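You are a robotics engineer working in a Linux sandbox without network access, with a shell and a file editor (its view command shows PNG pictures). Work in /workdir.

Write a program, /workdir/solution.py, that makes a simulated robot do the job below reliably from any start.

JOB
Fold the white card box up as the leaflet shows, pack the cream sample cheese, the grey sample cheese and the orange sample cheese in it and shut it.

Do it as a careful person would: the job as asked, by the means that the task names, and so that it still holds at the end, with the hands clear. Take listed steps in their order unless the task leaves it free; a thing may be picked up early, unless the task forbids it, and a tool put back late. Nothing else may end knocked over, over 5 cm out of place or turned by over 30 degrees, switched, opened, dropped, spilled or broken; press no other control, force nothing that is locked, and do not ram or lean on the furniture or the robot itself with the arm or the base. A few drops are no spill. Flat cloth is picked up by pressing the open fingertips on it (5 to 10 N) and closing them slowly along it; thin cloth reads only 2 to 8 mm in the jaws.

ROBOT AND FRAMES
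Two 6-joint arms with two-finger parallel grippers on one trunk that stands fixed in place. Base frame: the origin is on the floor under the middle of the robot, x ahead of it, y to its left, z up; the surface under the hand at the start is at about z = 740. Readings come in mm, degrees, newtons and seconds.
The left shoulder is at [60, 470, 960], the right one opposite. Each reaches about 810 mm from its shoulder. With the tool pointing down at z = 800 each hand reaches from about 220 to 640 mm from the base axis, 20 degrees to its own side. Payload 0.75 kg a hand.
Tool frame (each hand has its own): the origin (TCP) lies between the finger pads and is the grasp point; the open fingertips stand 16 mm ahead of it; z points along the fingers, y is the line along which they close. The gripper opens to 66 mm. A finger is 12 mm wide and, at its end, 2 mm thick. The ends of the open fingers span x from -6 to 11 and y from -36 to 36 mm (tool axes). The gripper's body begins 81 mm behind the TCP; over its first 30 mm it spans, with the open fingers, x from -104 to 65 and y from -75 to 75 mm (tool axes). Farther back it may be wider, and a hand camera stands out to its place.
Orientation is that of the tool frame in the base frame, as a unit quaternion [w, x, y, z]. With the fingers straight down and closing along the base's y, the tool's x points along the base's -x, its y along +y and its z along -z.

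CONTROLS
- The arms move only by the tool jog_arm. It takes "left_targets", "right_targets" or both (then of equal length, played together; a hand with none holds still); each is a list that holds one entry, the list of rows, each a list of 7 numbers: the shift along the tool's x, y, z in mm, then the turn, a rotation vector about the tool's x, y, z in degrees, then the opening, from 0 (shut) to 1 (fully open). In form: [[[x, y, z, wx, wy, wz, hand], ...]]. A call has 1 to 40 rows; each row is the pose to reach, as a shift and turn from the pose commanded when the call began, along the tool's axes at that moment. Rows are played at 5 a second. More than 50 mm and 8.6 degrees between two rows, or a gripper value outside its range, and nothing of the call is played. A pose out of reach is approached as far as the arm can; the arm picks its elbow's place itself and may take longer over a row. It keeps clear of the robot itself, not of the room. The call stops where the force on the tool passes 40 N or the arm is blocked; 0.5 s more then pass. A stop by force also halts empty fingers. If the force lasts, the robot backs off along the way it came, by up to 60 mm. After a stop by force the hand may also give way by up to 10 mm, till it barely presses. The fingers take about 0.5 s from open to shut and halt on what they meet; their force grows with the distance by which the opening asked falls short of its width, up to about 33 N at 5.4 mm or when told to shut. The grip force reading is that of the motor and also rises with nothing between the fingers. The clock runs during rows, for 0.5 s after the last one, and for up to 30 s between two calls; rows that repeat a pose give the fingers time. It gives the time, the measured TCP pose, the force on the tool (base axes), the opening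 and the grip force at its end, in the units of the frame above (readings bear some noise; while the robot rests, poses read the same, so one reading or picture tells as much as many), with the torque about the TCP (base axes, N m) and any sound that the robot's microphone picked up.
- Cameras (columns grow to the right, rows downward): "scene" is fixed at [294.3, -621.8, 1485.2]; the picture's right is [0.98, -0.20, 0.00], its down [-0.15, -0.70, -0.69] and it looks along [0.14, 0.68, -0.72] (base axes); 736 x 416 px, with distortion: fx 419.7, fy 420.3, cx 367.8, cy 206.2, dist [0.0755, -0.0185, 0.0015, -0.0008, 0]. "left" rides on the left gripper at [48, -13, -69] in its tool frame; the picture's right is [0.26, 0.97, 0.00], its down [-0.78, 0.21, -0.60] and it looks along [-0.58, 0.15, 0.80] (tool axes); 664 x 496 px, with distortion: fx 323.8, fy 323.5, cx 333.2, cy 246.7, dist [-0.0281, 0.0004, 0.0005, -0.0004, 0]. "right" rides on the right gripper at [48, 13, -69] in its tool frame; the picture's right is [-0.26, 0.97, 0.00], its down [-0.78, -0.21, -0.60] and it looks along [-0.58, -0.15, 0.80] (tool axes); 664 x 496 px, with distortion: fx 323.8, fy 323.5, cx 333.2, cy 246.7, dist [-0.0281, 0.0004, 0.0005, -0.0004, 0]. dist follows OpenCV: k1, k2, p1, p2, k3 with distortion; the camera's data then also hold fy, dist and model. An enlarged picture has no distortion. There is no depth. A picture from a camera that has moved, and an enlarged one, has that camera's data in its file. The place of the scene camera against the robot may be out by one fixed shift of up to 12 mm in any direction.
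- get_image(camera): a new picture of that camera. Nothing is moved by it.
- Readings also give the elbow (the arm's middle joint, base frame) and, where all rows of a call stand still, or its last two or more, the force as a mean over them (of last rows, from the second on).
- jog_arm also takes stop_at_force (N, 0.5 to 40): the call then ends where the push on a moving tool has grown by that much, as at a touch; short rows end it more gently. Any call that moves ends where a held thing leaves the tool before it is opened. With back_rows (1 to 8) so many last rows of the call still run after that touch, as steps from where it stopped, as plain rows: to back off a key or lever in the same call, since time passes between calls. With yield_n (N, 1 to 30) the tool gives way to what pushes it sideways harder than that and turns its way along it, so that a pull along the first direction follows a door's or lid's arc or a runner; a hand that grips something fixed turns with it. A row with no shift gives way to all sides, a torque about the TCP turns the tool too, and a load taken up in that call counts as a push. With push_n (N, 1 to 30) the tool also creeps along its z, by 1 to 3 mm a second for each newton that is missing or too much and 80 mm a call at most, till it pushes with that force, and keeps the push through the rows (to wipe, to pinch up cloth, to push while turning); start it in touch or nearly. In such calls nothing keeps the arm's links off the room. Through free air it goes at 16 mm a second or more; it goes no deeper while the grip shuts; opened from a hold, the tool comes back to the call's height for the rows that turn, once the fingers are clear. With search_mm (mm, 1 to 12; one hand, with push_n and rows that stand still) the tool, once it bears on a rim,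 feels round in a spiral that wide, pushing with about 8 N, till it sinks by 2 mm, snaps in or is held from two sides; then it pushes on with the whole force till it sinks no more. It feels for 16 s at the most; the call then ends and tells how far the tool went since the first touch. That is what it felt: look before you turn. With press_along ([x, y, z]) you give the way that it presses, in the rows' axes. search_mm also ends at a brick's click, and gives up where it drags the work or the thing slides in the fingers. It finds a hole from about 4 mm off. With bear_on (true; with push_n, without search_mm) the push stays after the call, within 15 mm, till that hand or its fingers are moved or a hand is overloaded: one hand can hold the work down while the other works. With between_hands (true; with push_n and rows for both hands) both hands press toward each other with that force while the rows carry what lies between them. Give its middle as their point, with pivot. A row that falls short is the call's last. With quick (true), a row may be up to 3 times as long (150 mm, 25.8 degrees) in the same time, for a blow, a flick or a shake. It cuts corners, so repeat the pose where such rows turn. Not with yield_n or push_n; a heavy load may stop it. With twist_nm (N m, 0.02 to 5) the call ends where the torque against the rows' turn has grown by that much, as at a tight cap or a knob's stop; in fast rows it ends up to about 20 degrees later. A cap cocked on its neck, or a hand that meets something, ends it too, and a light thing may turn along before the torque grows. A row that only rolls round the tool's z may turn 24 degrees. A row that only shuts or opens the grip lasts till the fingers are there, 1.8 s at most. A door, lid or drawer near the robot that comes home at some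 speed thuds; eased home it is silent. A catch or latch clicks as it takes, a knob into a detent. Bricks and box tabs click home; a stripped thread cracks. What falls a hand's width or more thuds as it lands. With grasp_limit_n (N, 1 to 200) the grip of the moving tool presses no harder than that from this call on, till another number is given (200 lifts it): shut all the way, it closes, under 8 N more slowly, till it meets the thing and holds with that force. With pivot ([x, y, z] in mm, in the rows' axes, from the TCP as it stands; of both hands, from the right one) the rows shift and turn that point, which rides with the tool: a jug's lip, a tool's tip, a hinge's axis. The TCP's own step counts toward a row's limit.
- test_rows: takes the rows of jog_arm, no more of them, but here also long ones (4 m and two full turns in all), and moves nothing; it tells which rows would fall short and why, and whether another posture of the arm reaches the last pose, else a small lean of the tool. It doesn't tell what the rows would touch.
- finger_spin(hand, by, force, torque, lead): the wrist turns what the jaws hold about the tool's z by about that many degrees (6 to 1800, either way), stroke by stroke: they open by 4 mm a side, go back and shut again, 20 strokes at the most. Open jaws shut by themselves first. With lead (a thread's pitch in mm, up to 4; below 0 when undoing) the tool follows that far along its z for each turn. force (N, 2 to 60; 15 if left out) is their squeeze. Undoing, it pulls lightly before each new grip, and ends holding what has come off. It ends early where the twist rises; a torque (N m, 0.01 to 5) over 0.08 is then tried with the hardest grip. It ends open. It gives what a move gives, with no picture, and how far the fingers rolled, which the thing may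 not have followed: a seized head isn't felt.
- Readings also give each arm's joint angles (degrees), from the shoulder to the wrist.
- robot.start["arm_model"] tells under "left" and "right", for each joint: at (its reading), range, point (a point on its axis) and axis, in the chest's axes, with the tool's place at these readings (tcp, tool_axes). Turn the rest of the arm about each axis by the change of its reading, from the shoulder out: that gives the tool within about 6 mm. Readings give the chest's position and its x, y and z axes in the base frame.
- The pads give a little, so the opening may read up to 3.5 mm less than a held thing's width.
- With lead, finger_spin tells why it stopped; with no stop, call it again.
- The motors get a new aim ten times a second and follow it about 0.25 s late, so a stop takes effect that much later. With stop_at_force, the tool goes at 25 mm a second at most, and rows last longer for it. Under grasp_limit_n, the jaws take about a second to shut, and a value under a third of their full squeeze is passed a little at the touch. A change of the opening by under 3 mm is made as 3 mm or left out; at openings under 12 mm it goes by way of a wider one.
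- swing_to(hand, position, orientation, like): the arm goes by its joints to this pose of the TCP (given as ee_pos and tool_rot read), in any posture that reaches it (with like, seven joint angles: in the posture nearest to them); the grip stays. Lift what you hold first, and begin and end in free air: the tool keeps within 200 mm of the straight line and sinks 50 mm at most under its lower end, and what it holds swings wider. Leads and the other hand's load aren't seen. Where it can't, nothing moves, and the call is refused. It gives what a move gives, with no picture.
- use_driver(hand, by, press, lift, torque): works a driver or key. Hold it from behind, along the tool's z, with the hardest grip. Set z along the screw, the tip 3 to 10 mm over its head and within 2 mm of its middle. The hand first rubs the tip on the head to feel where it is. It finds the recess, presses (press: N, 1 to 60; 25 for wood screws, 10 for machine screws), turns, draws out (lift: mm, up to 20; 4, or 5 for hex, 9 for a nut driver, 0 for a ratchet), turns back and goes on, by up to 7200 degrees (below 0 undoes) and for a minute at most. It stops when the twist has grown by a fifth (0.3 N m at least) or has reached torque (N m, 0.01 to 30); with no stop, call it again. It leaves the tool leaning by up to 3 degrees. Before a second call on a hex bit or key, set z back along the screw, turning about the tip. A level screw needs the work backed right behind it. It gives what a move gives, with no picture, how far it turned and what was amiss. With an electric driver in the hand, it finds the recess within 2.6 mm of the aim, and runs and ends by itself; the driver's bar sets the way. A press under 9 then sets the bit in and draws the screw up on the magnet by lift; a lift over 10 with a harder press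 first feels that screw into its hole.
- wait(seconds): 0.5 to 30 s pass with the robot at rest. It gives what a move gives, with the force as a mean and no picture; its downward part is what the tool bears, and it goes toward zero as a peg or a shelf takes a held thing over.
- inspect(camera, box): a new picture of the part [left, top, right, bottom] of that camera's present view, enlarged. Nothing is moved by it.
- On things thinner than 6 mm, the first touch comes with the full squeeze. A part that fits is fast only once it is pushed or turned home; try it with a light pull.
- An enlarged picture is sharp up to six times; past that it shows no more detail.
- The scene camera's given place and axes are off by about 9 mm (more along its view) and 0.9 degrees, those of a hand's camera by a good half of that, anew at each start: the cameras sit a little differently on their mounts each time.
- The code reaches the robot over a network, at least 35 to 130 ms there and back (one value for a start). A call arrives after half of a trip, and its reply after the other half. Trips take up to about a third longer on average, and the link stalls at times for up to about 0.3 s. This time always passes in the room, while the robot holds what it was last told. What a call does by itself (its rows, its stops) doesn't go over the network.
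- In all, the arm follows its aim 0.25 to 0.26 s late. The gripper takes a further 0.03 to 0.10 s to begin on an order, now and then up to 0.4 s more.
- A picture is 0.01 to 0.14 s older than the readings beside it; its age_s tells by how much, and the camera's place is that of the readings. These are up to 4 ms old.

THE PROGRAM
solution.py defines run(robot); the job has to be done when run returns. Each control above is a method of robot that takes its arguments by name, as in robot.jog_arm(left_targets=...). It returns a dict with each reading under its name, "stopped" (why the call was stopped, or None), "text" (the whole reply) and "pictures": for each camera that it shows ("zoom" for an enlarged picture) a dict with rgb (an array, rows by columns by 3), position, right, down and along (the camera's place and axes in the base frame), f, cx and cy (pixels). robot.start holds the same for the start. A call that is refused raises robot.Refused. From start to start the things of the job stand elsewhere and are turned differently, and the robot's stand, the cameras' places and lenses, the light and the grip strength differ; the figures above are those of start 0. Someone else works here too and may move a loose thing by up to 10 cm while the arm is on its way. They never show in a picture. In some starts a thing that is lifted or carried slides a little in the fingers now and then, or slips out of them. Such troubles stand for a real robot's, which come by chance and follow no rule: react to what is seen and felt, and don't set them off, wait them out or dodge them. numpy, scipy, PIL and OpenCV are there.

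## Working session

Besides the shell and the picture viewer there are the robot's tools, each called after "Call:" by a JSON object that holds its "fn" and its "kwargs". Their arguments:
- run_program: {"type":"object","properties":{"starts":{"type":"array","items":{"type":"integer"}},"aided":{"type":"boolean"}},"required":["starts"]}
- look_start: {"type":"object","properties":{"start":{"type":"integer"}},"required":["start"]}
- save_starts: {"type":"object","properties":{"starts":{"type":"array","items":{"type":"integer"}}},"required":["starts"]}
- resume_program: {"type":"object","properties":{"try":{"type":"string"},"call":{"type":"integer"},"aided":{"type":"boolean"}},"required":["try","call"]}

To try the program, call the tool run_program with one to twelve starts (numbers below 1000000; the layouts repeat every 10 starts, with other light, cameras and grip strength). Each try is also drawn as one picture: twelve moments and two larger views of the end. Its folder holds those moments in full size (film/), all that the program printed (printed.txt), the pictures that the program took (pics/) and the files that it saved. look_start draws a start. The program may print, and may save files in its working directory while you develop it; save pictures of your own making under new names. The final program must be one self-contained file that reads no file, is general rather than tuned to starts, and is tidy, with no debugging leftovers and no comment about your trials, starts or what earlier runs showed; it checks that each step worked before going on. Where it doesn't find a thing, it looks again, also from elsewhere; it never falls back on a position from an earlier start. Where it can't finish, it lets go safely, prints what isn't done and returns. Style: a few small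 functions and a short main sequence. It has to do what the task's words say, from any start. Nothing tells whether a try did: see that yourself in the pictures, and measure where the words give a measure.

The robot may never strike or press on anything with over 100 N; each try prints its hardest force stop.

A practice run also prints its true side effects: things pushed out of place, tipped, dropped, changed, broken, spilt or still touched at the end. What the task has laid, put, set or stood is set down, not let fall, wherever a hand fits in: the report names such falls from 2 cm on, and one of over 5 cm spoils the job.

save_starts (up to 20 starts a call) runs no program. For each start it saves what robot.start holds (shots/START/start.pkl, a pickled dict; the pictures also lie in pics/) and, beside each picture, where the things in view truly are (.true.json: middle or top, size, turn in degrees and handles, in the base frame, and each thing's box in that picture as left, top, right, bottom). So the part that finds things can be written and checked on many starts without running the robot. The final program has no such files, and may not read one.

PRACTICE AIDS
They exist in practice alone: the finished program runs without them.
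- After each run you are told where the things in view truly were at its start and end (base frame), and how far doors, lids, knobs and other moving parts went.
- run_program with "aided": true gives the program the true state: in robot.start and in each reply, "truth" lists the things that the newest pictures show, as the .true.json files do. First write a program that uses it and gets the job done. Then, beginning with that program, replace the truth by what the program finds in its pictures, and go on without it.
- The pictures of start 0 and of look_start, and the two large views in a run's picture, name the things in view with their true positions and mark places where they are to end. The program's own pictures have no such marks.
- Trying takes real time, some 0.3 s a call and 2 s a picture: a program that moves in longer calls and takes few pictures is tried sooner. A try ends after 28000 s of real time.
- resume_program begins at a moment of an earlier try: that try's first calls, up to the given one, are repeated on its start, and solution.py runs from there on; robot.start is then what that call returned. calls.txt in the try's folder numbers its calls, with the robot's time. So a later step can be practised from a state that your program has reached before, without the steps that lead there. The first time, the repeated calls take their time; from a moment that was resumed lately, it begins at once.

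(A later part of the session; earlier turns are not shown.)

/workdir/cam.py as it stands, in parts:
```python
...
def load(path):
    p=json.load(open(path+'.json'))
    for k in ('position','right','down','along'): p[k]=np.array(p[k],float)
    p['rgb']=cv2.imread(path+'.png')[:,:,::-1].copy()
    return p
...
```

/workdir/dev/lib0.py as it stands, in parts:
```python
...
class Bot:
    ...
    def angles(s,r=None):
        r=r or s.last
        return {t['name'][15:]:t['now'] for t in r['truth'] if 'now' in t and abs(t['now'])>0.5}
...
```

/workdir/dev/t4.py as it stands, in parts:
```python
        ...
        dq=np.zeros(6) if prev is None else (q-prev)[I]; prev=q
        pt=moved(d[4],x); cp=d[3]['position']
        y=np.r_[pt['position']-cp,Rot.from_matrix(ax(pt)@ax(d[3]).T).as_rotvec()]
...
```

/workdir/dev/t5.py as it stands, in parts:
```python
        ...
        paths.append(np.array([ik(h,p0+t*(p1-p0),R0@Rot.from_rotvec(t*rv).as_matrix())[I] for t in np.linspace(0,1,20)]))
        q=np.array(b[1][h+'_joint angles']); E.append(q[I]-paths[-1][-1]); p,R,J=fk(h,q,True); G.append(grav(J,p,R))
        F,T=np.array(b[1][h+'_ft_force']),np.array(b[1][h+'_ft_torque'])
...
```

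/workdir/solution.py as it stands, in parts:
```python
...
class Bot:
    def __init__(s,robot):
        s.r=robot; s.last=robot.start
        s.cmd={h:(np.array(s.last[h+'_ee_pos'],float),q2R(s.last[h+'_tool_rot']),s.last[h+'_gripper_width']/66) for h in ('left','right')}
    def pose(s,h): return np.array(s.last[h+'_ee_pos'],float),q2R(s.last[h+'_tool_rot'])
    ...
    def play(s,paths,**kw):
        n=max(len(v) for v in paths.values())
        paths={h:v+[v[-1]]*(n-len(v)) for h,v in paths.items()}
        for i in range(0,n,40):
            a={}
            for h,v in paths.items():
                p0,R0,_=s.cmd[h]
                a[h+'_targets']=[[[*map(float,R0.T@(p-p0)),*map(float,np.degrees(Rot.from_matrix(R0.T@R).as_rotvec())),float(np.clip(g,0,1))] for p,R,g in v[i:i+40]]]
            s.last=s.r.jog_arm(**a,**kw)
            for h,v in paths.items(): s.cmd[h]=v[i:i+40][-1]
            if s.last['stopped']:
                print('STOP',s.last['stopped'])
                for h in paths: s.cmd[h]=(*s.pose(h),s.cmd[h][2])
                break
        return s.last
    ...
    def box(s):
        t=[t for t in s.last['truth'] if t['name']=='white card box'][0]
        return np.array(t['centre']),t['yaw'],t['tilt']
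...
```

```bash
mkdir -p /workdir/src; cd /workdir/src; cat > a_kin.py <<'E'
"""Fold a pizza-style card box from its flat blank, pack three cheeses in it and shut it."""
import cv2
import numpy as np
from scipy.spatial.transform import Rotation

X, Y, Z = np.eye(3)
SIDES = ("left", "right")


class Failed(Exception):
    """A step could not be done."""


# ---------------------------------------------------------------- poses and arm kinematics

def unit(v):
    return np.asarray(v, float) / np.linalg.norm(v)


def turn(axis, degrees, about=(0, 0, 0)):
    """4 x 4 turn about an axis through a point."""
    m = np.eye(4)
    k = np.array([[0, -axis[2], axis[1]], [axis[2], 0, -axis[0]], [-axis[1], axis[0], 0]])
    a = np.radians(degrees)
    m[:3, :3] += np.sin(a) * k + (1 - np.cos(a)) * k @ k
    m[:3, 3] = about - m[:3, :3] @ about
    return m


def motion(shift, rotvec=(0, 0, 0)):
    """4 x 4 pose from a shift (mm) and a rotation vector (degrees)."""
    m = np.eye(4)
    m[:3, :3] = Rotation.from_rotvec(np.radians(rotvec)).as_matrix()
    m[:3, 3] = shift
    return m


def shift_and_turn(m):
    return np.r_[m[:3, 3], np.degrees(Rotation.from_matrix(m[:3, :3]).as_rotvec())]


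def apply(m, points):
    return np.asarray(points, float) @ m[:3, :3].T + m[:3, 3]


SHOULDER = {"left": np.array([60., 470, 960]), "right": np.array([60., -470, 960])}
JOINT_SIGN = {"left": np.array([-1, 1, 1, -1, 1, -1]), "right": np.ones(6)}
UPPER_ARM, FOREARM, HAND = np.array([60., 0, 300]), 300.0, 199.7


def forward(side, q):
    """Tool pose at six joint angles."""
    q = q * JOINT_SIGN[side]
    return (motion(SHOULDER[side]) @ turn(Z, q[0]) @ turn(Y, q[1]) @ motion(UPPER_ARM)
            @ turn(Y, q[2] - 90) @ motion(FOREARM * X) @ turn(X, q[3]) @ turn(Y, q[4]) @ turn(X, q[5])
            @ motion(HAND * X) @ turn(Y, 90))


def inverse(side, pose):
    """Joint angles for a tool pose (elbow up, wrist bent down); None if it is out of reach."""
    w = pose[:3, 3] - HAND * pose[:3, 2] - SHOULDER[side]
    flat, span, upper = np.hypot(w[0], w[1]), np.linalg.norm(w), np.linalg.norm(UPPER_ARM)
    if span > upper + FOREARM - 3:
        return None
    rise = np.arctan2(w[2], flat) + np.arccos((upper ** 2 + span ** 2 - FOREARM ** 2) / (2 * upper * span))
    dip = np.degrees(np.arctan2(upper * np.sin(rise) - w[2], flat - upper * np.cos(rise)))
    heading = np.degrees(np.arctan2(w[1], w[0]))
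    shoulder = np.degrees(np.arctan2(UPPER_ARM[2], UPPER_ARM[0]) - rise)
    wrist = (turn(Z, heading) @ turn(Y, dip)).T[:3, :3] @ (pose @ turn(Y, -90))[:3, :3]
    q = np.r_[heading, shoulder, dip - shoulder + 90, Rotation.from_matrix(wrist).as_euler("XYX", degrees=True)]
    return q * JOINT_SIGN[side] if q[1] < 67 and q[4] < 123 and max(abs(q[3]), abs(q[5])) < 171 else None

E
cat > b_box.py <<'E'

# ---------------------------------------------------------------- the box as hinged panels
# Box frame: origin in the middle of the floor panel, y toward the double front wall, z up.

def both_halves(half):
    return half + [(-x, y) for x, y in half[::-1]]


def panel_table():
    """name: (parent, point on the crease, axis that folds it inward, outline on the flat blank)."""
    table = {
        "floor": (None, None, None, both_halves([(76.5, 81.5), (76.5, -81.5)])),
        "front": ("floor", (0, 81.5, 0), X, both_halves([(78, 130.5), (78, 86.6), (76.5, 81.5)])),
        "rim": ("front", (0, 130.5, 0), X, both_halves([(74, 137.5), (74, 130.5)])),
        "inner": ("rim", (0, 137.5, 0), X, both_halves([(24.6, 184.6), (26.4, 187.6), (57.5, 187.6), (60, 184.6),
                                                        (70.7, 184.6), (74.3, 137.5)])),
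        "back": ("floor", (0, -81.5, 0), -X, both_halves([(77, -81.5), (77, -130.5)])),
        "lid": ("back", (0, -130.5, 0), -X, both_halves([(73.2, -130.5), (73.2, -283.5)])),
        "flap": ("lid", (0, -283.5, 0), -X, both_halves([(67.7, -283.5), (56.1, -325.2)])),
    }
    for s in (1, -1):
        for name, parent, crease, axis, outline in (
            ("side", "floor", (76.5, 0), -s * Y, [(76.5, 78.4), (126, 78.4), (126, -78.4), (76.5, -78.4)]),
            ("front ear", ("side", s), (0, 78.4), X,
             [(79.7, 78.4), (79.7, 138.5), (113.4, 138.5), (124, 118.4), (124, 78.4)]),
            ("back ear", ("side", s), (0, -78.4), -X,
             [(79.7, -78.4), (124, -78.4), (124, -114.4), (113.9, -134.7), (79.7, -134.7)]),
            ("wing", "lid", (71.7, 0), -s * Y, [(73.2, -136.9), (81, -138.4), (89.9, -144.2), (97.3, -153.3),
                                                (105.9, -166.8), (113.7, -182), (113.7, -261.4), (73.2, -277.4)]),
        ):
            table[name, s] = (parent, (s * crease[0], crease[1], 0), axis, [(s * x, y) for x, y in outline[::s]])
    return table


PANELS = panel_table()
FOLDS = list(PANELS)[1:]
HALF_CARD = 1.5
SLOTS = [[(a, 77.3), (a, 73.1), (b, 73.1), (b, 77.3)] for a, b in ((23.9, 60.8), (-60.8, -23.9))]


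def box_pose(state):
    x, y, z, tip_x, tip_y, yaw = state["box"]
    return motion((x, y, z)) @ turn(Z, yaw) @ turn(X, tip_x) @ turn(Y, tip_y)


def panel_poses(folds, root=np.eye(4)):
    """Where each panel's part of the flat blank has gone, at these fold angles."""
    poses = {"floor": root}
    for name, angle in zip(FOLDS, folds):
        parent, point, axis, _ = PANELS[name]
        poses[name] = poses[parent] @ turn(axis, angle, point)
    return poses


def outline_samples(step=4):
    """Points along all panel borders: place, outward normal, panel, and the panel across a crease (or -1)."""
    names, found = list(PANELS), []
    outlines = [(i, PANELS[name][3]) for i, name in enumerate(names)] + [(0, slot) for slot in SLOTS]
    for i, outline in outlines:
        for a, b in zip(np.array(outline), np.roll(outline, -1, 0)):
            length = np.linalg.norm(b - a)
            normal = np.array([a[1] - b[1], b[0] - a[0]]) / length
            count = int(length / step) if length > 6 else 0
            for t in (np.arange(count) + 0.5) / max(count, 1):
                p = a + t * (b - a)
                across = [j for j, name in enumerate(names) if j != i and cv2.pointPolygonTest(
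                    np.float32(PANELS[name][3]), tuple(p + 0.5 * normal), False) > 0]
                found.append((*p, 0, *normal, 0, i, across[0] if across else -1))
    found = np.array(found)
    return found[:, :3], found[:, 3:6], found[:, 6].astype(int), found[:, 7].astype(int)


EDGE_POINT, EDGE_NORMAL, EDGE_PANEL, EDGE_ACROSS = outline_samples()


def on_panels(state, points, panels):
    """Base-frame places of points given on the flat blank."""
    poses = np.array(list(panel_poses(state["folds"], box_pose(state)).values()))[panels]
    return np.einsum("nij,nj->ni", poses[:, :3, :3], points) + poses[:, :3, 3]


def visible_edges(state, eye):
    """Border points that stand out as seen from eye: flat places, outward normals and panels."""
    poses = panel_poses(state["folds"], box_pose(state))
    eyes = np.array([apply(np.linalg.inv(m), eye) for m in poses.values()])
    facing = np.sign(eyes[:, 2])
    points = EDGE_POINT + np.outer(facing[EDGE_PANEL], HALF_CARD * Z)
    crease = EDGE_ACROSS >= 0
    points[crease] += EDGE_NORMAL[crease] * HALF_CARD * 0.7
    sight = unit_rows(eyes[EDGE_PANEL] - points)
    keep = (abs(sight[:, 2]) > 0.15) & (~crease | (facing[EDGE_PANEL] < 0) & (facing[EDGE_ACROSS] > 0))
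    world = on_panels(state, points, EDGE_PANEL)
    for i, (name, m) in enumerate(poses.items()):
        local = apply(np.linalg.inv(m), world)
        behind = (local[:, 2] * facing[i] < 0) & (EDGE_PANEL != i) & (EDGE_ACROSS != i)
        hit = local + (eyes[i] - local) * (local[:, 2] / (local[:, 2] - eyes[i, 2]))[:, None]
        hull = cv2.convexHull(np.float32(PANELS[name][3]))[:, 0]
        for a, b in zip(hull, np.roll(hull, -1, 0)):
            behind &= (hit[:, :2] - a) @ unit([b[1] - a[1], a[0] - b[0]]) < 2
        keep &= ~behind
    return points[keep], EDGE_NORMAL[keep], EDGE_PANEL[keep]


def unit_rows(v):
    return v / (np.linalg.norm(v, axis=-1, keepdims=True) + 1e-9)

E
cat > c_vision.py <<'E'

# ---------------------------------------------------------------- cameras and model fitting
# A state holds the box pose, the fold angles and the errors of the robot's own figures:
# per arm six joint offsets and a shoulder shift, per camera a shift, a turn and a focal error.

TABLE_Z = 740.0


def first_state():
    state = {"box": np.array([420, 0, TABLE_Z + HALF_CARD, 0, 0, 0]), "folds": np.zeros(len(FOLDS))}
    state.update({side + " arm": np.zeros(9) for side in SIDES})
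    state.update({name: np.zeros(7) for name in (*SIDES, "scene")})
    return state


def arm_error(state, side, q):
    """The motion that takes the tool from where it is read to where it is."""
    error = state[side + " arm"]
    return motion(error[6:]) @ forward(side, q + error[:6]) @ np.linalg.inv(forward(side, q))


class View:
    """One picture, with its camera and the edge images that the fits use."""

    def __init__(self, name, picture, q=None):
        self.name, self.q, self.lens = name, q, picture
        self.pose = np.eye(4)
        self.pose[:3] = np.column_stack([picture[k] for k in ("right", "down", "along", "position")])
        self.rgb = picture["rgb"].astype(np.float32)
        self.white = np.log(self.rgb[..., 2] + 20)
        self.wood = np.log(self.rgb[..., 0] + 20) - self.white
        smooth = cv2.GaussianBlur(self.rgb, (0, 0), 1)
        dark = smooth.max(2) < 0.42 * np.percentile(smooth[..., 2], 95)
        dark = cv2.morphologyEx(dark.astype(np.uint8), cv2.MORPH_OPEN, np.ones((9, 9)))
        self.clear = np.zeros(dark.shape, np.float32)
        self.clear[4:-4, 4:-4] = 1 - cv2.dilate(dark, np.ones((9, 9)))[4:-4, 4:-4]

    def camera(self, state):
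        pose = self.pose @ motion(state[self.name][:3], state[self.name][3:6])
        return pose if self.q is None else arm_error(state, self.name, self.q) @ pose

    def project(self, state, points):
        p = apply(np.linalg.inv(self.camera(state)), points)
        x, y = (np.clip(p[..., i] / np.maximum(p[..., 2], 1), -2, 2) for i in (0, 1))
        k1, k2, p1, p2, k3 = self.lens.get("dist", np.zeros(5))
        r = np.minimum(x * x + y * y, 3)
        s = 1 + r * (k1 + r * (k2 + r * k3)) + state[self.name][6] / 100
        x, y = x * s + 2 * p1 * x * y + p2 * (r + 2 * x * x), y * s + p1 * (r + 2 * y * y) + 2 * p2 * x * y
        return np.stack([self.lens["cx"] + self.lens["f"] * x,
                         self.lens["cy"] + self.lens.get("fy", self.lens["f"]) * y], -1)

    def edges(self, state):
        """The model's visible border points, with their pixels and their outward normals in the picture."""
        points, normals, panels = visible_edges(state, self.camera(state)[:3, 3])
        at, out, along = (self.project(state, on_panels(state, p, panels))
                          for p in (points, points + normals, points + np.cross(Z, normals)))
        across = unit_rows((along - at) @ [[0, 1], [-1, 0]])
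        return points, panels, at, across * np.sign(((out - at) * across).sum(1))[:, None]

    def drop(self, image, blur, pixels, normals):
        """How steeply an image falls along the normals at these pixels."""
        smooth = cv2.GaussianBlur(image, (0, 0), blur)
        slope = np.dstack([cv2.Sobel(smooth, -1, *d) * self.clear * blur / 8 for d in ((1, 0), (0, 1))])
        return -(sample(slope, pixels) * normals).sum(-1)

    def match(self, state, reach):
        """For each border point the card edge within reach pixels: points, panels, pixels, normals, found."""
        points, panels, at, normals = self.edges(state)
        steps = np.arange(-reach, reach + 0.01, 0.25)
        pixels = at[:, None] + steps[:, None] * normals[:, None]
        drop = self.drop(self.white, max(0.8, reach / 8), pixels, normals[:, None])
        best = (np.minimum(drop, 0.1 + 0.1 * drop) * (1 - 0.5 * (steps / reach) ** 2)).argmax(1)
        index = np.arange(len(at))
        found = (drop[index, best] > 0.03) & (best > 0) & (best < len(steps) - 1)
        seen = sample(self.clear, at[:, None])[:, 0] > 0.9
        return [a[seen] for a in (points, panels, pixels[index, best] - 0.3 * normals, normals, found)]


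def sample(image, pixels):
    return cv2.remap(image, np.float32(pixels), None, cv2.INTER_LINEAR)


def fit(state, views, spread, prior=None, reaches=(14, 9, 6, 4, 2.5, 2.5)):
    """Fit the entries of the state that have a spread to the card's edges; also gives their covariance."""
    prior = prior or state
    free = [(key, i, s) for key, sd in spread.items() for i, s in enumerate(sd) if s > 0]

    def moved(change):
        new = {key: value.copy() for key, value in state.items()}
        for (key, i, _), d in zip(free, change):
            new[key][i] += d
        return new

    stiffness = np.diag([s ** -2.0 for _, _, s in free])
    for reach in reaches:
        blocks = []
        for view in views:
            *matches, found = view.match(state, reach)
            points, panels, pixels, normals = (a[found] for a in matches)
            world = on_panels(state, points, panels)

            def misfit(s, key=None):
                at = view.project(s, on_panels(s, points, panels) if key in ("box", "folds") else world)
                return ((at - pixels) * normals).sum(1)

            now = misfit(state)
            blocks.append(np.column_stack([now] + [
                (misfit(moved(d), key) - now) / 0.01 if key.split()[0] in ("box", "folds", view.name) else 0 * now
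                for d, (key, _, _) in zip(np.eye(len(free)) * 0.01, free)]))
        misfits, slopes = np.vstack(blocks)[:, 0], np.vstack(blocks)[:, 1:]
        pull = stiffness @ [prior[key][i] - state[key][i] for key, i, _ in free]
        change = np.zeros(len(free))
        for _ in range(6):
            weight = 0.25 / (1 + ((misfits + slopes @ change) / (reach / 4)) ** 2)
            information = slopes.T @ (slopes * weight[:, None]) + stiffness
            change = np.linalg.solve(information, pull - slopes.T @ (weight * misfits))
        state = moved(change)
    return state, np.linalg.inv(information)


def agreement(state, views, panels=None):
    """Share of the model's border points in clear view that lie on an edge, and how many those are."""
    hits = []
    for view in views:
        _, on, _, _, found = view.match(state, 2.5)
        hits += [f for f, i in zip(found, on) if panels is None or list(PANELS)[i] in panels]
    return (np.mean(hits) if hits else 0.0), int(np.sum(hits))


def outline_score(view, pixels, normals, blur):
    """How well each set of pixels follows a card edge against the wooden table."""
    white = view.drop(view.white, blur, pixels, normals)
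    wood = view.drop(-view.wood, blur, pixels, normals)
    return np.clip(np.minimum(white, wood), 0, 0.06).sum(1)


def search_box(state, view, reach, swing):
    """Try places within reach mm and turns within swing degrees; gives the state that suits the picture best."""
    steps = np.arange(-reach, reach + 1, 6.0)
    shifts = np.array([(x, y, 0) for x in steps for y in steps])
    best = (-1, None)
    for yaw in np.arange(-swing, swing + 1, 3):
        trial = dict(state, box=state["box"] + [0, 0, 0, 0, 0, yaw])
        points, panels, _, normals = (a[::5] for a in view.edges(trial))
        pixels = view.project(trial, on_panels(trial, points, panels) + shifts[:, None])
        score = outline_score(view, pixels, normals, max(1.5, view.lens["f"] / 330))
        if score.max() > best[0]:
            best = (score.max(), dict(trial, box=trial["box"] + np.r_[shifts[score.argmax()], 0, 0, 0]))
    return best[1]


def search_wrist(state, view):
    """Coarse turn of a wrist that brings the model onto the blank in its camera's picture."""
    steps = np.arange(-48, 49, 3.0)
    shifts = np.array([(x, y) for x in steps for y in steps])
    best = (-1, None)
    for roll in range(-6, 7, 2):
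        trial = dict(state, **{view.name: state[view.name] + [0, 0, 0, 0, 0, roll, 0]})
        _, _, at, normals = view.edges(trial)
        score = outline_score(view, at[::2] + shifts[:, None], normals[::2], 3)
        if score.max() > best[0]:
            x, y = np.degrees(shifts[score.argmax()] / view.lens["f"]) * 0.85
            best = (score.max(), dict(state, **{view.name: trial[view.name] + [0, 0, 0, y, -x, 0, 0]}))
    return best[1]

E
cd ..; cat > dev/t6.py <<'E'
import pickle,time,json
exec(open('src/a_kin.py').read()+open('src/b_box.py').read()+open('src/c_vision.py').read())
np.set_printoptions(precision=2,suppress=True,linewidth=200)
for s in range(20):
    st=pickle.load(open(f'shots/{s}/start.pkl','rb')); t0=time.time()
    T=json.load(open(f'shots/{s}/pics/000_scene.true.json'))['things'][0]
    v=View('scene',st['pictures']['scene']); S=search_box(first_state(),v,180,36)
    S,C=fit(S,[v],{'box':[30,30,0,0,0,10],'scene':[6]*3+[.6]*3+[.5]},reaches=(6,4,2.5,2.5))
    print(s,S['box'][[0,1,5]]-[*T['centre'][:2],(T['yaw']%360)-180],agreement(S,[v]),round(time.time()-t0,1))
E
python3 dev/t6.py
```

```text
0 [ 7.96 18.07  0.43] (np.float64(0.9701789264413518), 488) 1.9
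1 [ 9.13 14.05  0.2 ] (np.float64(1.0), 387) 1.7
2 [6.3  9.63 1.14] (np.float64(0.9779116465863453), 487) 1.7
3 [ 4.49 10.29  0.33] (np.float64(0.9980544747081712), 513) 1.9
4 [-25.05  -6.72  -0.38] (np.float64(0.9896694214876033), 479) 1.7
5 [ 10.85 -13.32  -0.77] (np.float64(0.9980544747081712), 513) 1.7
6 [-6.74 -3.23  0.7 ] (np.float64(0.997716894977169), 437) 1.7
7 [-8.26 -7.92  0.04] (np.float64(0.9146666666666666), 343) 1.6
8 [ 1.76 -4.03 -0.32] (np.float64(0.9794344473007712), 381) 1.6
9 [-1.88 24.83  0.35] (np.float64(0.9961089494163424), 512) 1.6
10 [7.7  2.67 0.34] (np.float64(0.9919354838709677), 492) 1.9
11 [-0.79  0.97  0.82] (np.float64(0.9828431372549019), 401) 1.7
12 [20.56 19.01  0.62] (np.float64(0.9920634920634921), 500) 1.6
13 [2.85 8.22 0.14] (np.float64(1.0), 514) 1.5
14 [34.19 13.46 -0.4 ] (np.float64(0.9422632794457275), 408) 1.7
15 [25.91 -6.39 -1.14] (np.float64(0.9821428571428571), 440) 1.7
16 [  8.62 -10.36   0.14] (np.float64(0.9774774774774775), 434) 1.7
17 [ 8.77 -6.43  1.05] (np.float64(0.9980544747081712), 513) 1.7
18 [ 1.04 -2.37  0.05] (np.float64(0.9902200488997555), 405) 2.3
19 [34.41  8.5  -1.29] (np.float64(0.8932038834951457), 368) 2.5
```

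```bash
cd /workdir/src; cat > d_move.py <<'E'

# ---------------------------------------------------------------- moving the hands

FULL_OPENING = 66.0
STICTION = np.array([0.25, 0.9, 0.55, 0.25, 0.27, 0.5])  # degrees by which each joint trails its aim


def tool_pose(point, pointing, closing, tip=(2.5, 0, 16)):
    """Pose whose fingers point one way and close along another, with the tool's point tip at point."""
    z = unit(pointing)
    y = unit(closing - z * (z @ closing))
    pose = np.eye(4)
    pose[:3, :3] = np.column_stack([np.cross(y, z), y, z])
    pose[:3, 3] = point - pose[:3, :3] @ tip
    return pose


def between(a, b, t):
    step = shift_and_turn(np.linalg.inv(a) @ b) * t
    return a @ motion(step[:3], step[3:])


class Hand:
    """One arm: where it was last aimed, and which way its joints' friction is loaded."""

    def __init__(self, side):
        self.side = side
        self.command = self.q = None
        self.opening = FULL_OPENING
        self.lag = np.zeros(6)
        self.sag = np.zeros(6)


class Rig:
    """The robot, with what it has learned about itself and the box."""

    def __init__(self, robot):
        self.robot, self.reading = robot, robot.start
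        self.state = first_state()
        self.hands = {side: Hand(side) for side in SIDES}

    def joints(self, side):
        return np.delete(self.reading[side + "_joint angles"], 2)

    def read_pose(self, side):
        w, x, y, z = self.reading[side + "_tool_rot"]
        return motion(self.reading[side + "_ee_pos"], Rotation.from_quat([x, y, z, w]).as_rotvec(degrees=True))

    def pose(self, side):
        """Where the tool truly is."""
        return arm_error(self.state, side, self.joints(side)) @ self.read_pose(side)

    def goal(self, side):
        """Where the tool is meant to be."""
        error = self.state[side + " arm"]
        return motion(error[6:]) @ forward(side, self.hands[side].q + error[:6])

    def solve(self, side, pose):
        """Joint readings at which the tool is truly at this pose, or None."""
        error = self.state[side + " arm"]
        q = inverse(side, motion(-error[6:]) @ pose)
        return None if q is None else q - error[:6]

    def swing(self, side, pose):
        """Go to a pose by the joints; after this the commanded pose is known exactly."""
        x, y, z, w = Rotation.from_matrix(pose[:3, :3]).as_quat()
        hand, q = self.hands[side], inverse(side, pose)
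        self.reading = self.robot.swing_to(hand=side, position=pose[:3, 3].tolist(), orientation=[w, x, y, z],
                                           like=np.insert(q, 2, 0).tolist())
        hand.command, hand.q, hand.lag = pose, q, np.zeros(6)

    def plan(self, side, waypoints, speed):
        """Joint angles and opening for each row, in one list per waypoint (a pose, or a pose and an opening)."""
        q, opening, pose, legs = self.hands[side].q, self.hands[side].opening, self.goal(side), []
        for waypoint in waypoints:
            end, end_opening = waypoint if isinstance(waypoint, tuple) else (waypoint, opening)
            end_q = self.solve(side, end)
            if end_q is None:
                raise Failed(f"the {side} hand cannot reach {end[:3, 3].round()}")
            step = shift_and_turn(np.linalg.inv(pose) @ end)
            count = int(1 + max(np.linalg.norm(step[:3]) * 5 / speed, np.linalg.norm(step[3:]) / 6.5,
                                abs(end_q - q).max() / 10))
            leg = []
            for t in np.arange(1, count + 1) / count:
                straight = self.solve(side, between(pose, end, t))
                leg.append(np.append(straight if straight is not None else [np.nan] * 6,
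                                     opening + t * (end_opening - opening)))
            jumps = abs(np.diff([q] + [row[:6] for row in leg], axis=0))
            if not jumps.max() < 25:
                leg = np.linspace(np.append(q, opening), np.append(end_q, end_opening), 2 * count + 1)[1:]
            legs.append(list(leg))
            q, opening, pose = end_q, end_opening, end
        return legs

    def move(self, speed=200, **paths):
        """Take one or both hands through their waypoints, in step with each other."""
        legs = {side: self.plan(side, path, speed) for side, path in paths.items()}
        tracks = {side: [np.append(self.hands[side].q, self.hands[side].opening)] for side in legs}
        for i in range(max(map(len, legs.values()))):
            count = max(len(leg[i]) for leg in legs.values() if i < len(leg))
            for side, track in tracks.items():
                leg = np.array([track[-1]] + (legs[side][i] if i < len(legs[side]) else [track[-1]]))
                at = np.arange(1, count + 1) / count * (len(leg) - 1)
                track += list(np.array([np.interp(at, range(len(leg)), column) for column in leg.T]).T)
        self.play({side: self.aims(side, track[1:]) for side, track in tracks.items()})

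    def aims(self, side, track):
        """Commands that lead each joint by its friction, so that it follows the track."""
        hand, aims = self.hands[side], []
        for row in track:
            hand.lag = np.clip(hand.lag + (row[:6] - hand.q) * 2, -STICTION, STICTION)
            hand.q, hand.opening = row[:6], row[6]
            aims.append((forward(side, hand.q + hand.lag - hand.sag), hand.opening / FULL_OPENING))
        return aims

    def play(self, aims):
        aims = self.in_short_rows(aims)
        for first in range(0, len(next(iter(aims.values()))), 40):
            rows = {}
            for side, poses in aims.items():
                back = np.linalg.inv(self.hands[side].command)
                rows[side + "_targets"] = [[[*shift_and_turn(back @ pose).tolist(), float(np.clip(opening, 0, 1))]
                                            for pose, opening in poses[first:first + 40]]]
                self.hands[side].command = poses[first:first + 40][-1][0]
            self.reading = self.robot.jog_arm(**rows)
            if self.reading["stopped"]:
                raise Failed(f"the arm was stopped: {self.reading['stopped']}")

    def in_short_rows(self, aims):
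        """Split rows that are longer than a call allows."""
        short, last = {side: [] for side in aims}, {side: self.hands[side].command for side in aims}
        for row in zip(*aims.values()):
            steps = [shift_and_turn(np.linalg.inv(last[side]) @ pose) for side, (pose, _) in zip(aims, row)]
            count = int(1 + max(max(np.linalg.norm(s[:3]) / 48, np.linalg.norm(s[3:]) / 8.3) for s in steps))
            for side, (pose, opening) in zip(aims, row):
                short[side] += [(between(last[side], pose, (i + 1) / count), opening) for i in range(count)]
                last[side] = pose
        return short

    def view(self, name, part=None):
        """A new picture of a camera, or an enlarged part of it."""
        if part is None:
            picture = self.robot.get_image(camera=name)["pictures"][name]
        else:
            picture = self.robot.inspect(camera=name, box=part)["pictures"]["zoom"]
        return View(name, picture, self.joints(name) if name in SIDES else None)

    def scene_view(self, middle, radius):
        """The scene camera's enlarged picture of what lies within radius mm of a point."""
        whole = View("scene", self.robot.start["pictures"]["scene"])
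        ring = [middle + radius * np.array([np.cos(a), np.sin(a), 0]) for a in np.arange(0, 6.3, 0.5)]
        pixels, size = whole.project(self.state, np.array(ring)), whole.rgb.shape[1::-1]
        low, high = np.clip(pixels.min(0), 0, np.subtract(size, 20)), np.clip(pixels.max(0), 20, size)
        return self.scene_part(low, high)

    def scene_part(self, low, high):
        return self.view("scene", [int(v) for v in (*low, *high)])

E
cat > e_calib.py <<'E'

# ---------------------------------------------------------------- finding the box, calibrating on it

OUTWARD = {"left": 1, "right": -1}
BOX_LOOSE = [30, 30, 0, 0, 0, 10]
ARM_SPREAD = [1.5, 1.5, 1.5, 2.5, 2, 2.5, 1.5, 1.5, 1.5]
CAMERA_SPREAD = [6, 6, 6, 0.6, 0.6, 0.6, 0.4]


def leaning(side, point, lean=0.0, sway=0.0, roll=0.0):
    """Fingertips at point, leaning away from the shoulder, swayed sideways and rolled about the fingers."""
    away = np.subtract(point, SHOULDER[side])
    m = turn(Z, np.degrees(np.arctan2(away[1], away[0]))) @ turn(Y, -lean) @ turn(X, sway) @ turn(Z, -roll)
    return tool_pose(np.asarray(point, float), -m[:3, 2], m[:3, 1])


def rest_pose(side):
    return leaning(side, (300, OUTWARD[side] * 480, 990))


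def survey_poses(rig, side):
    """Varied postures from which the wrist camera sees the blank."""
    s, poses = OUTWARD[side], []
    for x, y, height, lean, sway, roll in ((-60, 60, 170, 15, 0, 0), (-40, 60, 100, 10, 20, 60),
                                           (-80, 40, 130, 35, -20, 70), (-20, 80, 90, 5, -20, 0),
                                           (-60, 40, 110, 35, 15, -40), (0, 90, 150, 10, -10, -70),
                                           (-90, 60, 90, 0, 20, -50)):
        point = np.array([rig.state["box"][0] + x, rig.state["box"][1] - 50 + s * (y + 30), TABLE_Z + height])
        for _ in range(30):
            pose = leaning(side, point, lean, s * sway, -s * roll)
            if inverse(side, motion(15 * unit(point - SHOULDER[side])) @ pose) is not None:
                poses.append(pose)
                break
            point = point + 10 * unit((SHOULDER[side] - point) * [1, 1, 0])
    return poses


def calibrate(rig):
    for side in SIDES:
        rig.swing(side, rest_pose(side))
    scene = rig.view("scene")
    state = search_box(rig.state, scene, 180, 36)
    state, _ = fit(state, [scene], {"box": BOX_LOOSE, "scene": CAMERA_SPREAD}, reaches=(6, 4, 2.5, 2.5))
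    rig.state, prior = state, dict(first_state(), box=state["box"])
    views = [rig.scene_view(apply(box_pose(state), (0, -70, 0)), 260)]
    spread = {"box": BOX_LOOSE, "scene": CAMERA_SPREAD}
    for side in SIDES:
        spread.update({side: CAMERA_SPREAD, side + " arm": ARM_SPREAD})
        for i, pose in enumerate(survey_poses(rig, side)):
            rig.move(**{side: [pose]})
            view = rig.view(side)
            if i == 0:
                alone = search_wrist(rig.state, view)
                alone, _ = fit(alone, [view], {side: [30, 30, 30, 5, 5, 5]})
                rig.state = adopt(rig.state, alone, view)
            views.append(view)
            rig.state, _ = fit(rig.state, views, spread, prior, reaches=(14, 7, 4, 2.5))
            print(side, agreement(rig.state, [view]), rig.joints(side) - rig.hands[side].q)
        rig.move(**{side: [rest_pose(side)]})
    return views


def adopt(state, alone, view):
    return dict(state, **{view.name: alone[view.name]})

E
cat > /workdir/dev/devlib.py <<'E'

import pickle, base64, zlib, time
np.set_printoptions(precision=2, suppress=True, linewidth=200)
TN={'right side':('side',-1),'left side':('side',1),'right front ear':('front ear',-1),'left front ear':('front ear',1),'right back ear':('back ear',-1),'left back ear':('back ear',1),'right lid wing':('wing',-1),'left lid wing':('wing',1),'front wall':'front','wall top':'rim','inner wall':'inner','back wall':'back','lid':'lid','lid flap':'flap'}
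def short(n): return n if isinstance(n,str) else ''.join(w[0] for w in n[0].split())+'-+'[n[1]>0]
def truth(rig):
    T=rig.reading.get('truth') or []
    ang={TN[t['name'][15:]]:t['now'] for t in T if 'now' in t}
    b=[t for t in T if t['name']=='white card box']
    return (None if not b else np.array([*b[0]['centre'],b[0]['tilt'],0,b[0]['yaw']%360-180])),ang
def tell(rig,tag=''):
    b,ang=truth(rig)
    s=f"[{rig.robot.n}] {tag} t={rig.reading['t']:.0f} box {None if b is None else b[[0,1,2,3,5]].astype(int)} "+' '.join(f'{short(k)}={v:.0f}' for k,v in ang.items() if abs(v)>.6)
    for h in SIDES:
        e=(rig.pose(h)[:3,3]-rig.goal(h)[:3,3])
        if rig.pose(h)[2,3]<950: s+=f" |{h[0]} e{e.round(0).astype(int)} F{np.round(rig.reading[h+'_ft_force']).astype(int)} w{rig.reading[h+'_gripper_width']:.0f}"
    snd=[l for l in rig.reading['text'].split('\n') if not l.startswith(('t:','left_','right_','chest','left joints','right joints'))]
    print(s,*snd)
class Count:
    def __init__(s,r,n=0): s._r=r; s.n=n; s.start=r.start; s.Refused=r.Refused
    def __getattr__(s,k):
        f=getattr(s._r,k)
        def g(**kw): s.n+=1; return f(**kw)
        return g
def checkpoint(rig,name):
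    d={k:v for k,v in rig.__dict__.items() if k not in('robot','reading','hands')}
    d['hands']={h:rig.hands[h].__dict__ for h in SIDES}; d['n']=rig.robot.n
    d['reading']={k:v for k,v in rig.reading.items() if k!='pictures'}; d['scene0']=rig.robot.start['pictures']['scene']
    pickle.dump(d,open(f'ck_{name}.pkl','wb')); print('checkpoint',name,'call',rig.robot.n)
def restore(robot,blob):
    d=pickle.loads(zlib.decompress(base64.b64decode(blob))); rig=Rig(Count(robot,d.pop('n')))
    for h,v in d.pop('hands').items(): rig.hands[h].__dict__.update(v)
    sc=d.pop('scene0'); sc['rgb']=np.zeros((416,736,3),np.uint8)
    rig.robot.start=dict(robot.start,pictures={'scene':sc}); rig.__dict__.update(d); return rig
def keep(view,name):
    pickle.dump((view.name,view.lens,view.q),open(f'view_{name}.pkl','wb'))
E
cat > /workdir/mk.py <<'E'
#!/usr/bin/env python3
"""mk.py experiment.py [checkpoint.pkl]: build a practice solution.py"""
import sys,glob,pickle,base64,zlib
s=''.join(open(f).read() for f in sorted(glob.glob('/workdir/src/[a-y]_*.py')))+open('/workdir/dev/devlib.py').read()
if len(sys.argv)>2:
    d=pickle.load(open(sys.argv[2],'rb')); d['scene0'].pop('rgb',None)
    s+='\nBLOB=%r\n'%base64.b64encode(zlib.compress(pickle.dumps(d))).decode(); print('resume at call',d['n'])
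else: s+='\nBLOB=None\n'
s+=open(sys.argv[1]).read()
compile(s,'solution.py','exec'); open('/workdir/solution.py','w').write(s)
E
chmod +x /workdir/mk.py; cd /workdir; cat > dev/e3.py <<'E'
def run(robot):
    rig=Rig(Count(robot)); t0=time.time()
    views=calibrate(rig)
    for k,v in rig.state.items(): print(k,v)
    print(time.time()-t0)
    pickle.dump([(v.name,v.lens,v.q) for v in views],open('views.pkl','wb'))
    tell(rig); checkpoint(rig,'cal')
E
./mk.py dev/e3.py
```

```text
(no output)
```

Call:
{"fn": "run_program", "kwargs": {"starts": [0], "aided": true}}

```text
start 0: the program ran to its end; ended at 59 s after 34 calls; force stops 0; side effects: none; picture: runs/006_start0/film.png
truly, at the start (base frame, mm): white card box middle [449.0, 17.0, 741.0], turned 172.0 degrees; cream sample cheese middle [337.0, 265.0, 759.0], turned 144.0 degrees; white card box inside top [448.0, 15.0, 743.0], turned 172.0 degrees; grey sample cheese middle [674.0, 209.0, 758.0], turned 148.0 degrees; orange sample cheese middle [491.0, 255.0, 757.0], turned -140.0 degrees; white card box right back ear middle [334.0, -74.0, 741.0], turned to 0.0 degrees (shut 90.0, open 0.0); white card box back wall middle [434.0, -89.0, 741.0], turned to -0.0 degrees (shut 90.0, open 0.0); white card box right side middle [348.0, 31.0, 741.0], turned to -0.0 degrees (shut 90.0, open 0.0); white card box right lid wing middle [330.0, -179.0, 741.0], turned to 0.0 degrees (shut 90.0, open 0.0); white card box lid middle [420.0, -189.0, 741.0], turned to 0.0 degrees (shut 90.0, open 0.0); white card box left back ear middle [534.0, -102.0, 741.0], turned to 0.0 degrees (shut 90.0, open 0.0); white card box inner wall middle [471.0, 177.0, 741.0], turned to 0.0 degrees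 (shut 90.0, open 0.0); white card box right front ear middle [363.0, 137.0, 741.0], turned to -0.0 degrees (shut 90.0, open 0.0); white card box left lid wing middle [510.0, -204.0, 741.0], turned to 0.0 degrees (shut 90.0, open 0.0); white card box wall top middle [467.0, 149.0, 741.0], turned to -0.0 degrees (shut 90.0, open 0.0); white card box left side middle [549.0, 3.0, 741.0], turned to -0.0 degrees (shut 90.0, open 0.0)
truly, at the end (base frame, mm): white card box middle [449.0, 17.0, 741.0], turned 172.0 degrees; cream sample cheese middle [337.0, 265.0, 759.0], turned 144.0 degrees; white card box inside top [448.0, 15.0, 743.0], turned 172.0 degrees; grey sample cheese middle [674.0, 209.0, 758.0], turned 148.0 degrees; orange sample cheese middle [491.0, 255.0, 757.0], turned -140.0 degrees; white card box lid flap middle [407.0, -284.0, 741.0], turned to 0.0 degrees (shut 90.0, open 0.0); white card box right lid wing middle [330.0, -179.0, 741.0], turned to 0.0 degrees (shut 90.0, open 0.0); white card box lid middle [420.0, -189.0, 741.0], turned to 0.0 degrees (shut 90.0, open 0.0); white card box left lid wing middle [510.0, -204.0, 741.0], turned to 0.0 degrees (shut 90.0, open 0.0); white card box inner wall middle [471.0, 177.0, 741.0], turned to 0.0 degrees (shut 90.0, open 0.0); white card box right front ear middle [363.0, 137.0, 741.0], turned to -0.0 degrees (shut 90.0, open 0.0)
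truly, parts that move: white card box right back ear turns from 90 (shut) to 0 (open) degrees: 0 at the start, 0 to 0 on the way, 0 at the end; white card box back wall turns from 90 (shut) to 0 (open) degrees: -0 at the start, -0 to -0 on the way, -0 at the end; white card box right side turns from 90 (shut) to 0 (open) degrees: -0 at the start, -0 to -0 on the way, -0 at the end; white card box right lid wing turns from 90 (shut) to 0 (open) degrees: 0 at the start, 0 to 0 on the way, 0 at the end; white card box lid turns from 90 (shut) to 0 (open) degrees: 0 at the start, 0 to 0 on the way, 0 at the end; white card box left back ear turns from 90 (shut) to 0 (open) degrees: 0 at the start, 0 to 0 on the way, 0 at the end; white card box inner wall turns from 90 (shut) to 0 (open) degrees: 0 at the start, 0 to 0 on the way, 0 at the end; white card box right front ear turns from 90 (shut) to 0 (open) degrees: -0 at the start, -0 to -0 on the way, -0 at the end
left (np.float64(1.0), 364) [ 0.61  1.43  0.15 -0.3   0.62  0.7 ]
left (np.float64(1.0), 204) [-0.07  1.48  0.13  0.12  0.4  -0.  ]
left (np.float64(1.0), 331) [ 0.13  1.11  0.29 -0.59 -0.03  0.09]
left (np.float64(0.9966101694915255), 294) [-0.03  1.23  0.66  0.04  0.   -0.1 ]
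left (np.float64(0.9365079365079365), 236) [ 0.1   1.22  0.11  0.85  0.09 -0.28]
left (np.float64(0.9969604863221885), 328) [-0.21  1.2   0.73  0.11  0.14 -0.46]
left (np.float64(1.0), 266) [ 0.    1.16  1.01 -0.09 -0.38  0.1 ]
right (np.float64(1.0), 344) [ 0.26  1.23  0.47 -0.5   0.21  0.2 ]
right (np.float64(1.0), 130) [-0.11  1.55  0.02  0.15  0.44 -0.33]
right (np.float64(1.0), 338) [ 0.12  0.9  -0.   -1.27  0.49  0.9 ]
right (np.float64(0.9963636363636363), 274) [-0.05  1.54  0.26 -0.27  0.42  0.02]
right (np.float64(0.9318181818181818), 287) [ 0.17  0.94  0.12  0.78  0.28 -0.12]
right (np.float64(0.9968944099378882), 321) [-0.21  1.33  0.67  0.2   0.08 -0.41]
right (np.float64(0.9885931558935361), 260) [ 0.22  1.32  0.49  0.05 -0.2  -0.23]
box [450.91  19.71 741.5    0.     0.    -7.63]
folds [0. 0. 0. 0. 0. 0. 0. 0. 0. 0. 0. 0. 0. 0.]
left arm [-1.08 -0.75  0.89  1.98 -0.5  -1.29 -0.12  1.28 -1.52]
right arm [-0.27 -0.24  0.07  2.   -1.11  0.44  0.5  -0.79 -0.21]
left [ 3.58 -5.85 -2.14  0.32 -0.16 -0.03 -0.2 ]
right [-0.44 -3.17 -7.67 -0.12 -0.58 -0.4  -0.87]
scene [ -4.27  -1.87 -13.6   -0.07   0.29  -0.31  -0.62]
75.80577445030212
[34]  t=59 box [449  17 741   0  -8] 
checkpoint cal call 34
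```

```bash
cd /workdir; cat > dev/load.py <<'E'
import glob,pickle,json,sys,os
exec(''.join(open(f).read() for f in sorted(glob.glob('/workdir/src/[a-y]_*.py')))+open('/workdir/dev/devlib.py').read())
def grid(ims,cols,path='/workdir/v/a.png',size=None):
    if size: ims=[cv2.resize(i,size,interpolation=cv2.INTER_AREA) for i in ims]
    h=max(i.shape[0] for i in ims); w=max(i.shape[1] for i in ims)
    ims=[cv2.copyMakeBorder(i,0,h-i.shape[0],0,w-i.shape[1],0) for i in ims]; ims+=[0*ims[0]]*(-len(ims)%cols)
    cv2.imwrite(path,np.vstack([np.hstack(ims[i:i+cols]) for i in range(0,len(ims),cols)]))
def lastrun(): return sorted(glob.glob('/workdir/runs/*'),key=lambda s:int(s.split('/')[-1].split('_')[0]))[-1]
E
cat > dev/t7.py <<'E'
exec(open('/workdir/dev/load.py').read())
d=pickle.load(open('runs/006_start0/ck_cal.pkl','rb')); S=d['state']; V=[View(*v) for v in pickle.load(open('runs/006_start0/views.pkl','rb'))]
ims=[]
for v in (V[2],V[9]):
    T=arm_error(S,v.name,v.q)@forward(v.name,v.q)
    for s in (-1,1):
        pts=apply(T,[(-3,s*33,16),(8,s*33,16),(8,s*35,16),(-3,s*35,16)]); u=v.project(S,pts); c=u.mean(0).astype(int)
        im=cv2.resize((255*(v.rgb[c[1]-40:c[1]+40,c[0]-40:c[0]+40,::-1]/255)**.5).astype(np.uint8),None,fx=5,fy=5,interpolation=cv2.INTER_CUBIC)
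        cv2.polylines(im,[((u-c+40.5)*5).astype(np.int32)],True,(0,0,255),1); ims.append(im)
grid(ims,4)
E
python3 dev/t7.py
```

```text
(no output)
```

View /workdir/v/a.png

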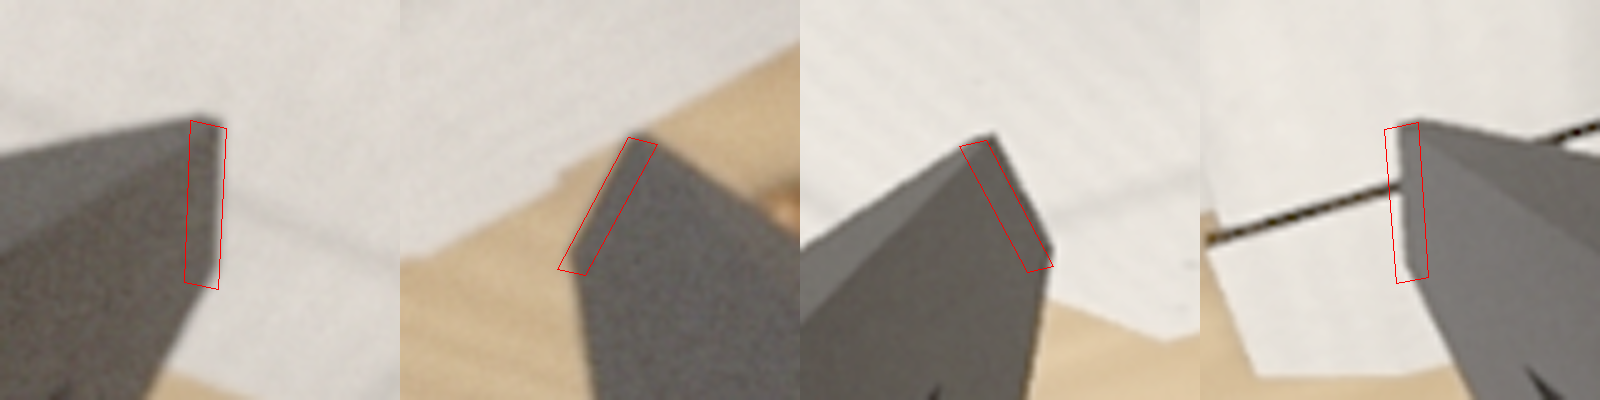

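```bash
cd /workdir; sed -i 's/tip=(2.5, 0, 16)/tip=(3, 0, 16)/; s/self.sag = np.zeros(6)/self.sag = np.array([0, 1.25, 0.35, 0, 0.2, 0])/' src/d_move.py
cat >> dev/devlib.py <<'E'
def B(rig,u,v,h): return apply(box_pose(rig.state),(u,v,h))
def Bd(rig,d): return box_pose(rig.state)[:3,:3]@np.array(d,float)
def snap(rig,r=170,mid=(0,0,20)): return rig.scene_view(B(rig,*mid),r)
def relocate(rig,search=False):
    v=rig.scene_view(B(rig,0,-70,0),260); b,ang=truth(rig)
    for k,a in ang.items(): rig.state['folds'][FOLDS.index(k)]=a
    if search: rig.state=search_box(rig.state,v,40,12)
    rig.state,_=fit(rig.state,[v],{'box':BOX_LOOSE}); print('located',rig.state['box'],agreement(rig.state,[v]))
E
cat > dev/e4.py <<'E'
def run(robot):
    rig=restore(robot,BLOB)
    for h in SIDES: rig.hands[h].sag=np.array([0, 1.25, 0.35, 0, 0.2, 0])
    def hold(h,u,v,z,lean): 
        p=B(rig,u,v,z); return leaning(h,p,lean)
    rig.move(right=[hold('right',0,-70,80,15),hold('right',0,-70,8,15)]); tell(rig,'above')
    for z in (3,0,-4,-8,-12):
        rig.move(speed=50,right=[hold('right',0,-70,z,15)]); tell(rig,f'press {z}')
    M=motion((377,-40,741.5))@np.linalg.inv(box_pose(rig.state))
    rig.move(speed=80,right=[M@rig.goal('right')]); tell(rig,'dragged')
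    rig.state['box']=np.array([377,-40,741.5,0,0,0.])
    rig.move(speed=100,right=[motion((0,0,60))@rig.goal('right')]); tell(rig,'up')
    relocate(rig,True)
    checkpoint(rig,'drag')
    # near side from below with the left hand, right holds the back wall
    rig.move(right=[hold('right',0,-100,30,30),hold('right',0,-100,-8,30)]); tell(rig,'hold')
    def push(a,r=38):
        a=np.radians(a); p=B(rig,-76.5-r*np.cos(a)-1.5*np.sin(a),40,r*np.sin(a)-1.5*np.cos(a))
        return tool_pose(p,Bd(rig,(1,-.3,-.8)),Bd(rig,(-1,0,-1)),tip=(3,33.3,16))
    rig.move(left=[motion((-40,0,100))@push(0),motion((-30,0,-6))@push(0),motion((0,0,-6))@push(0)]); tell(rig,'under'); snap(rig)
    for top in (30,60,90,120):
        rig.move(speed=80,left=[push(a) for a in range(max(0,top-60),top+1,10)]); tell(rig,f'fold {top}')
        if top==90: snap(rig)
        rig.move(speed=80,left=[push(a) for a in range(top,max(0,top-60)-1,-10)]); tell(rig,'back')
    for i in range(3):
        rig.reading=rig.robot.wait(seconds=4); tell(rig,'wait')
    snap(rig)
E
./mk.py dev/e4.py runs/006_start0/ck_cal.pkl
```

```text
resume at call 34
```

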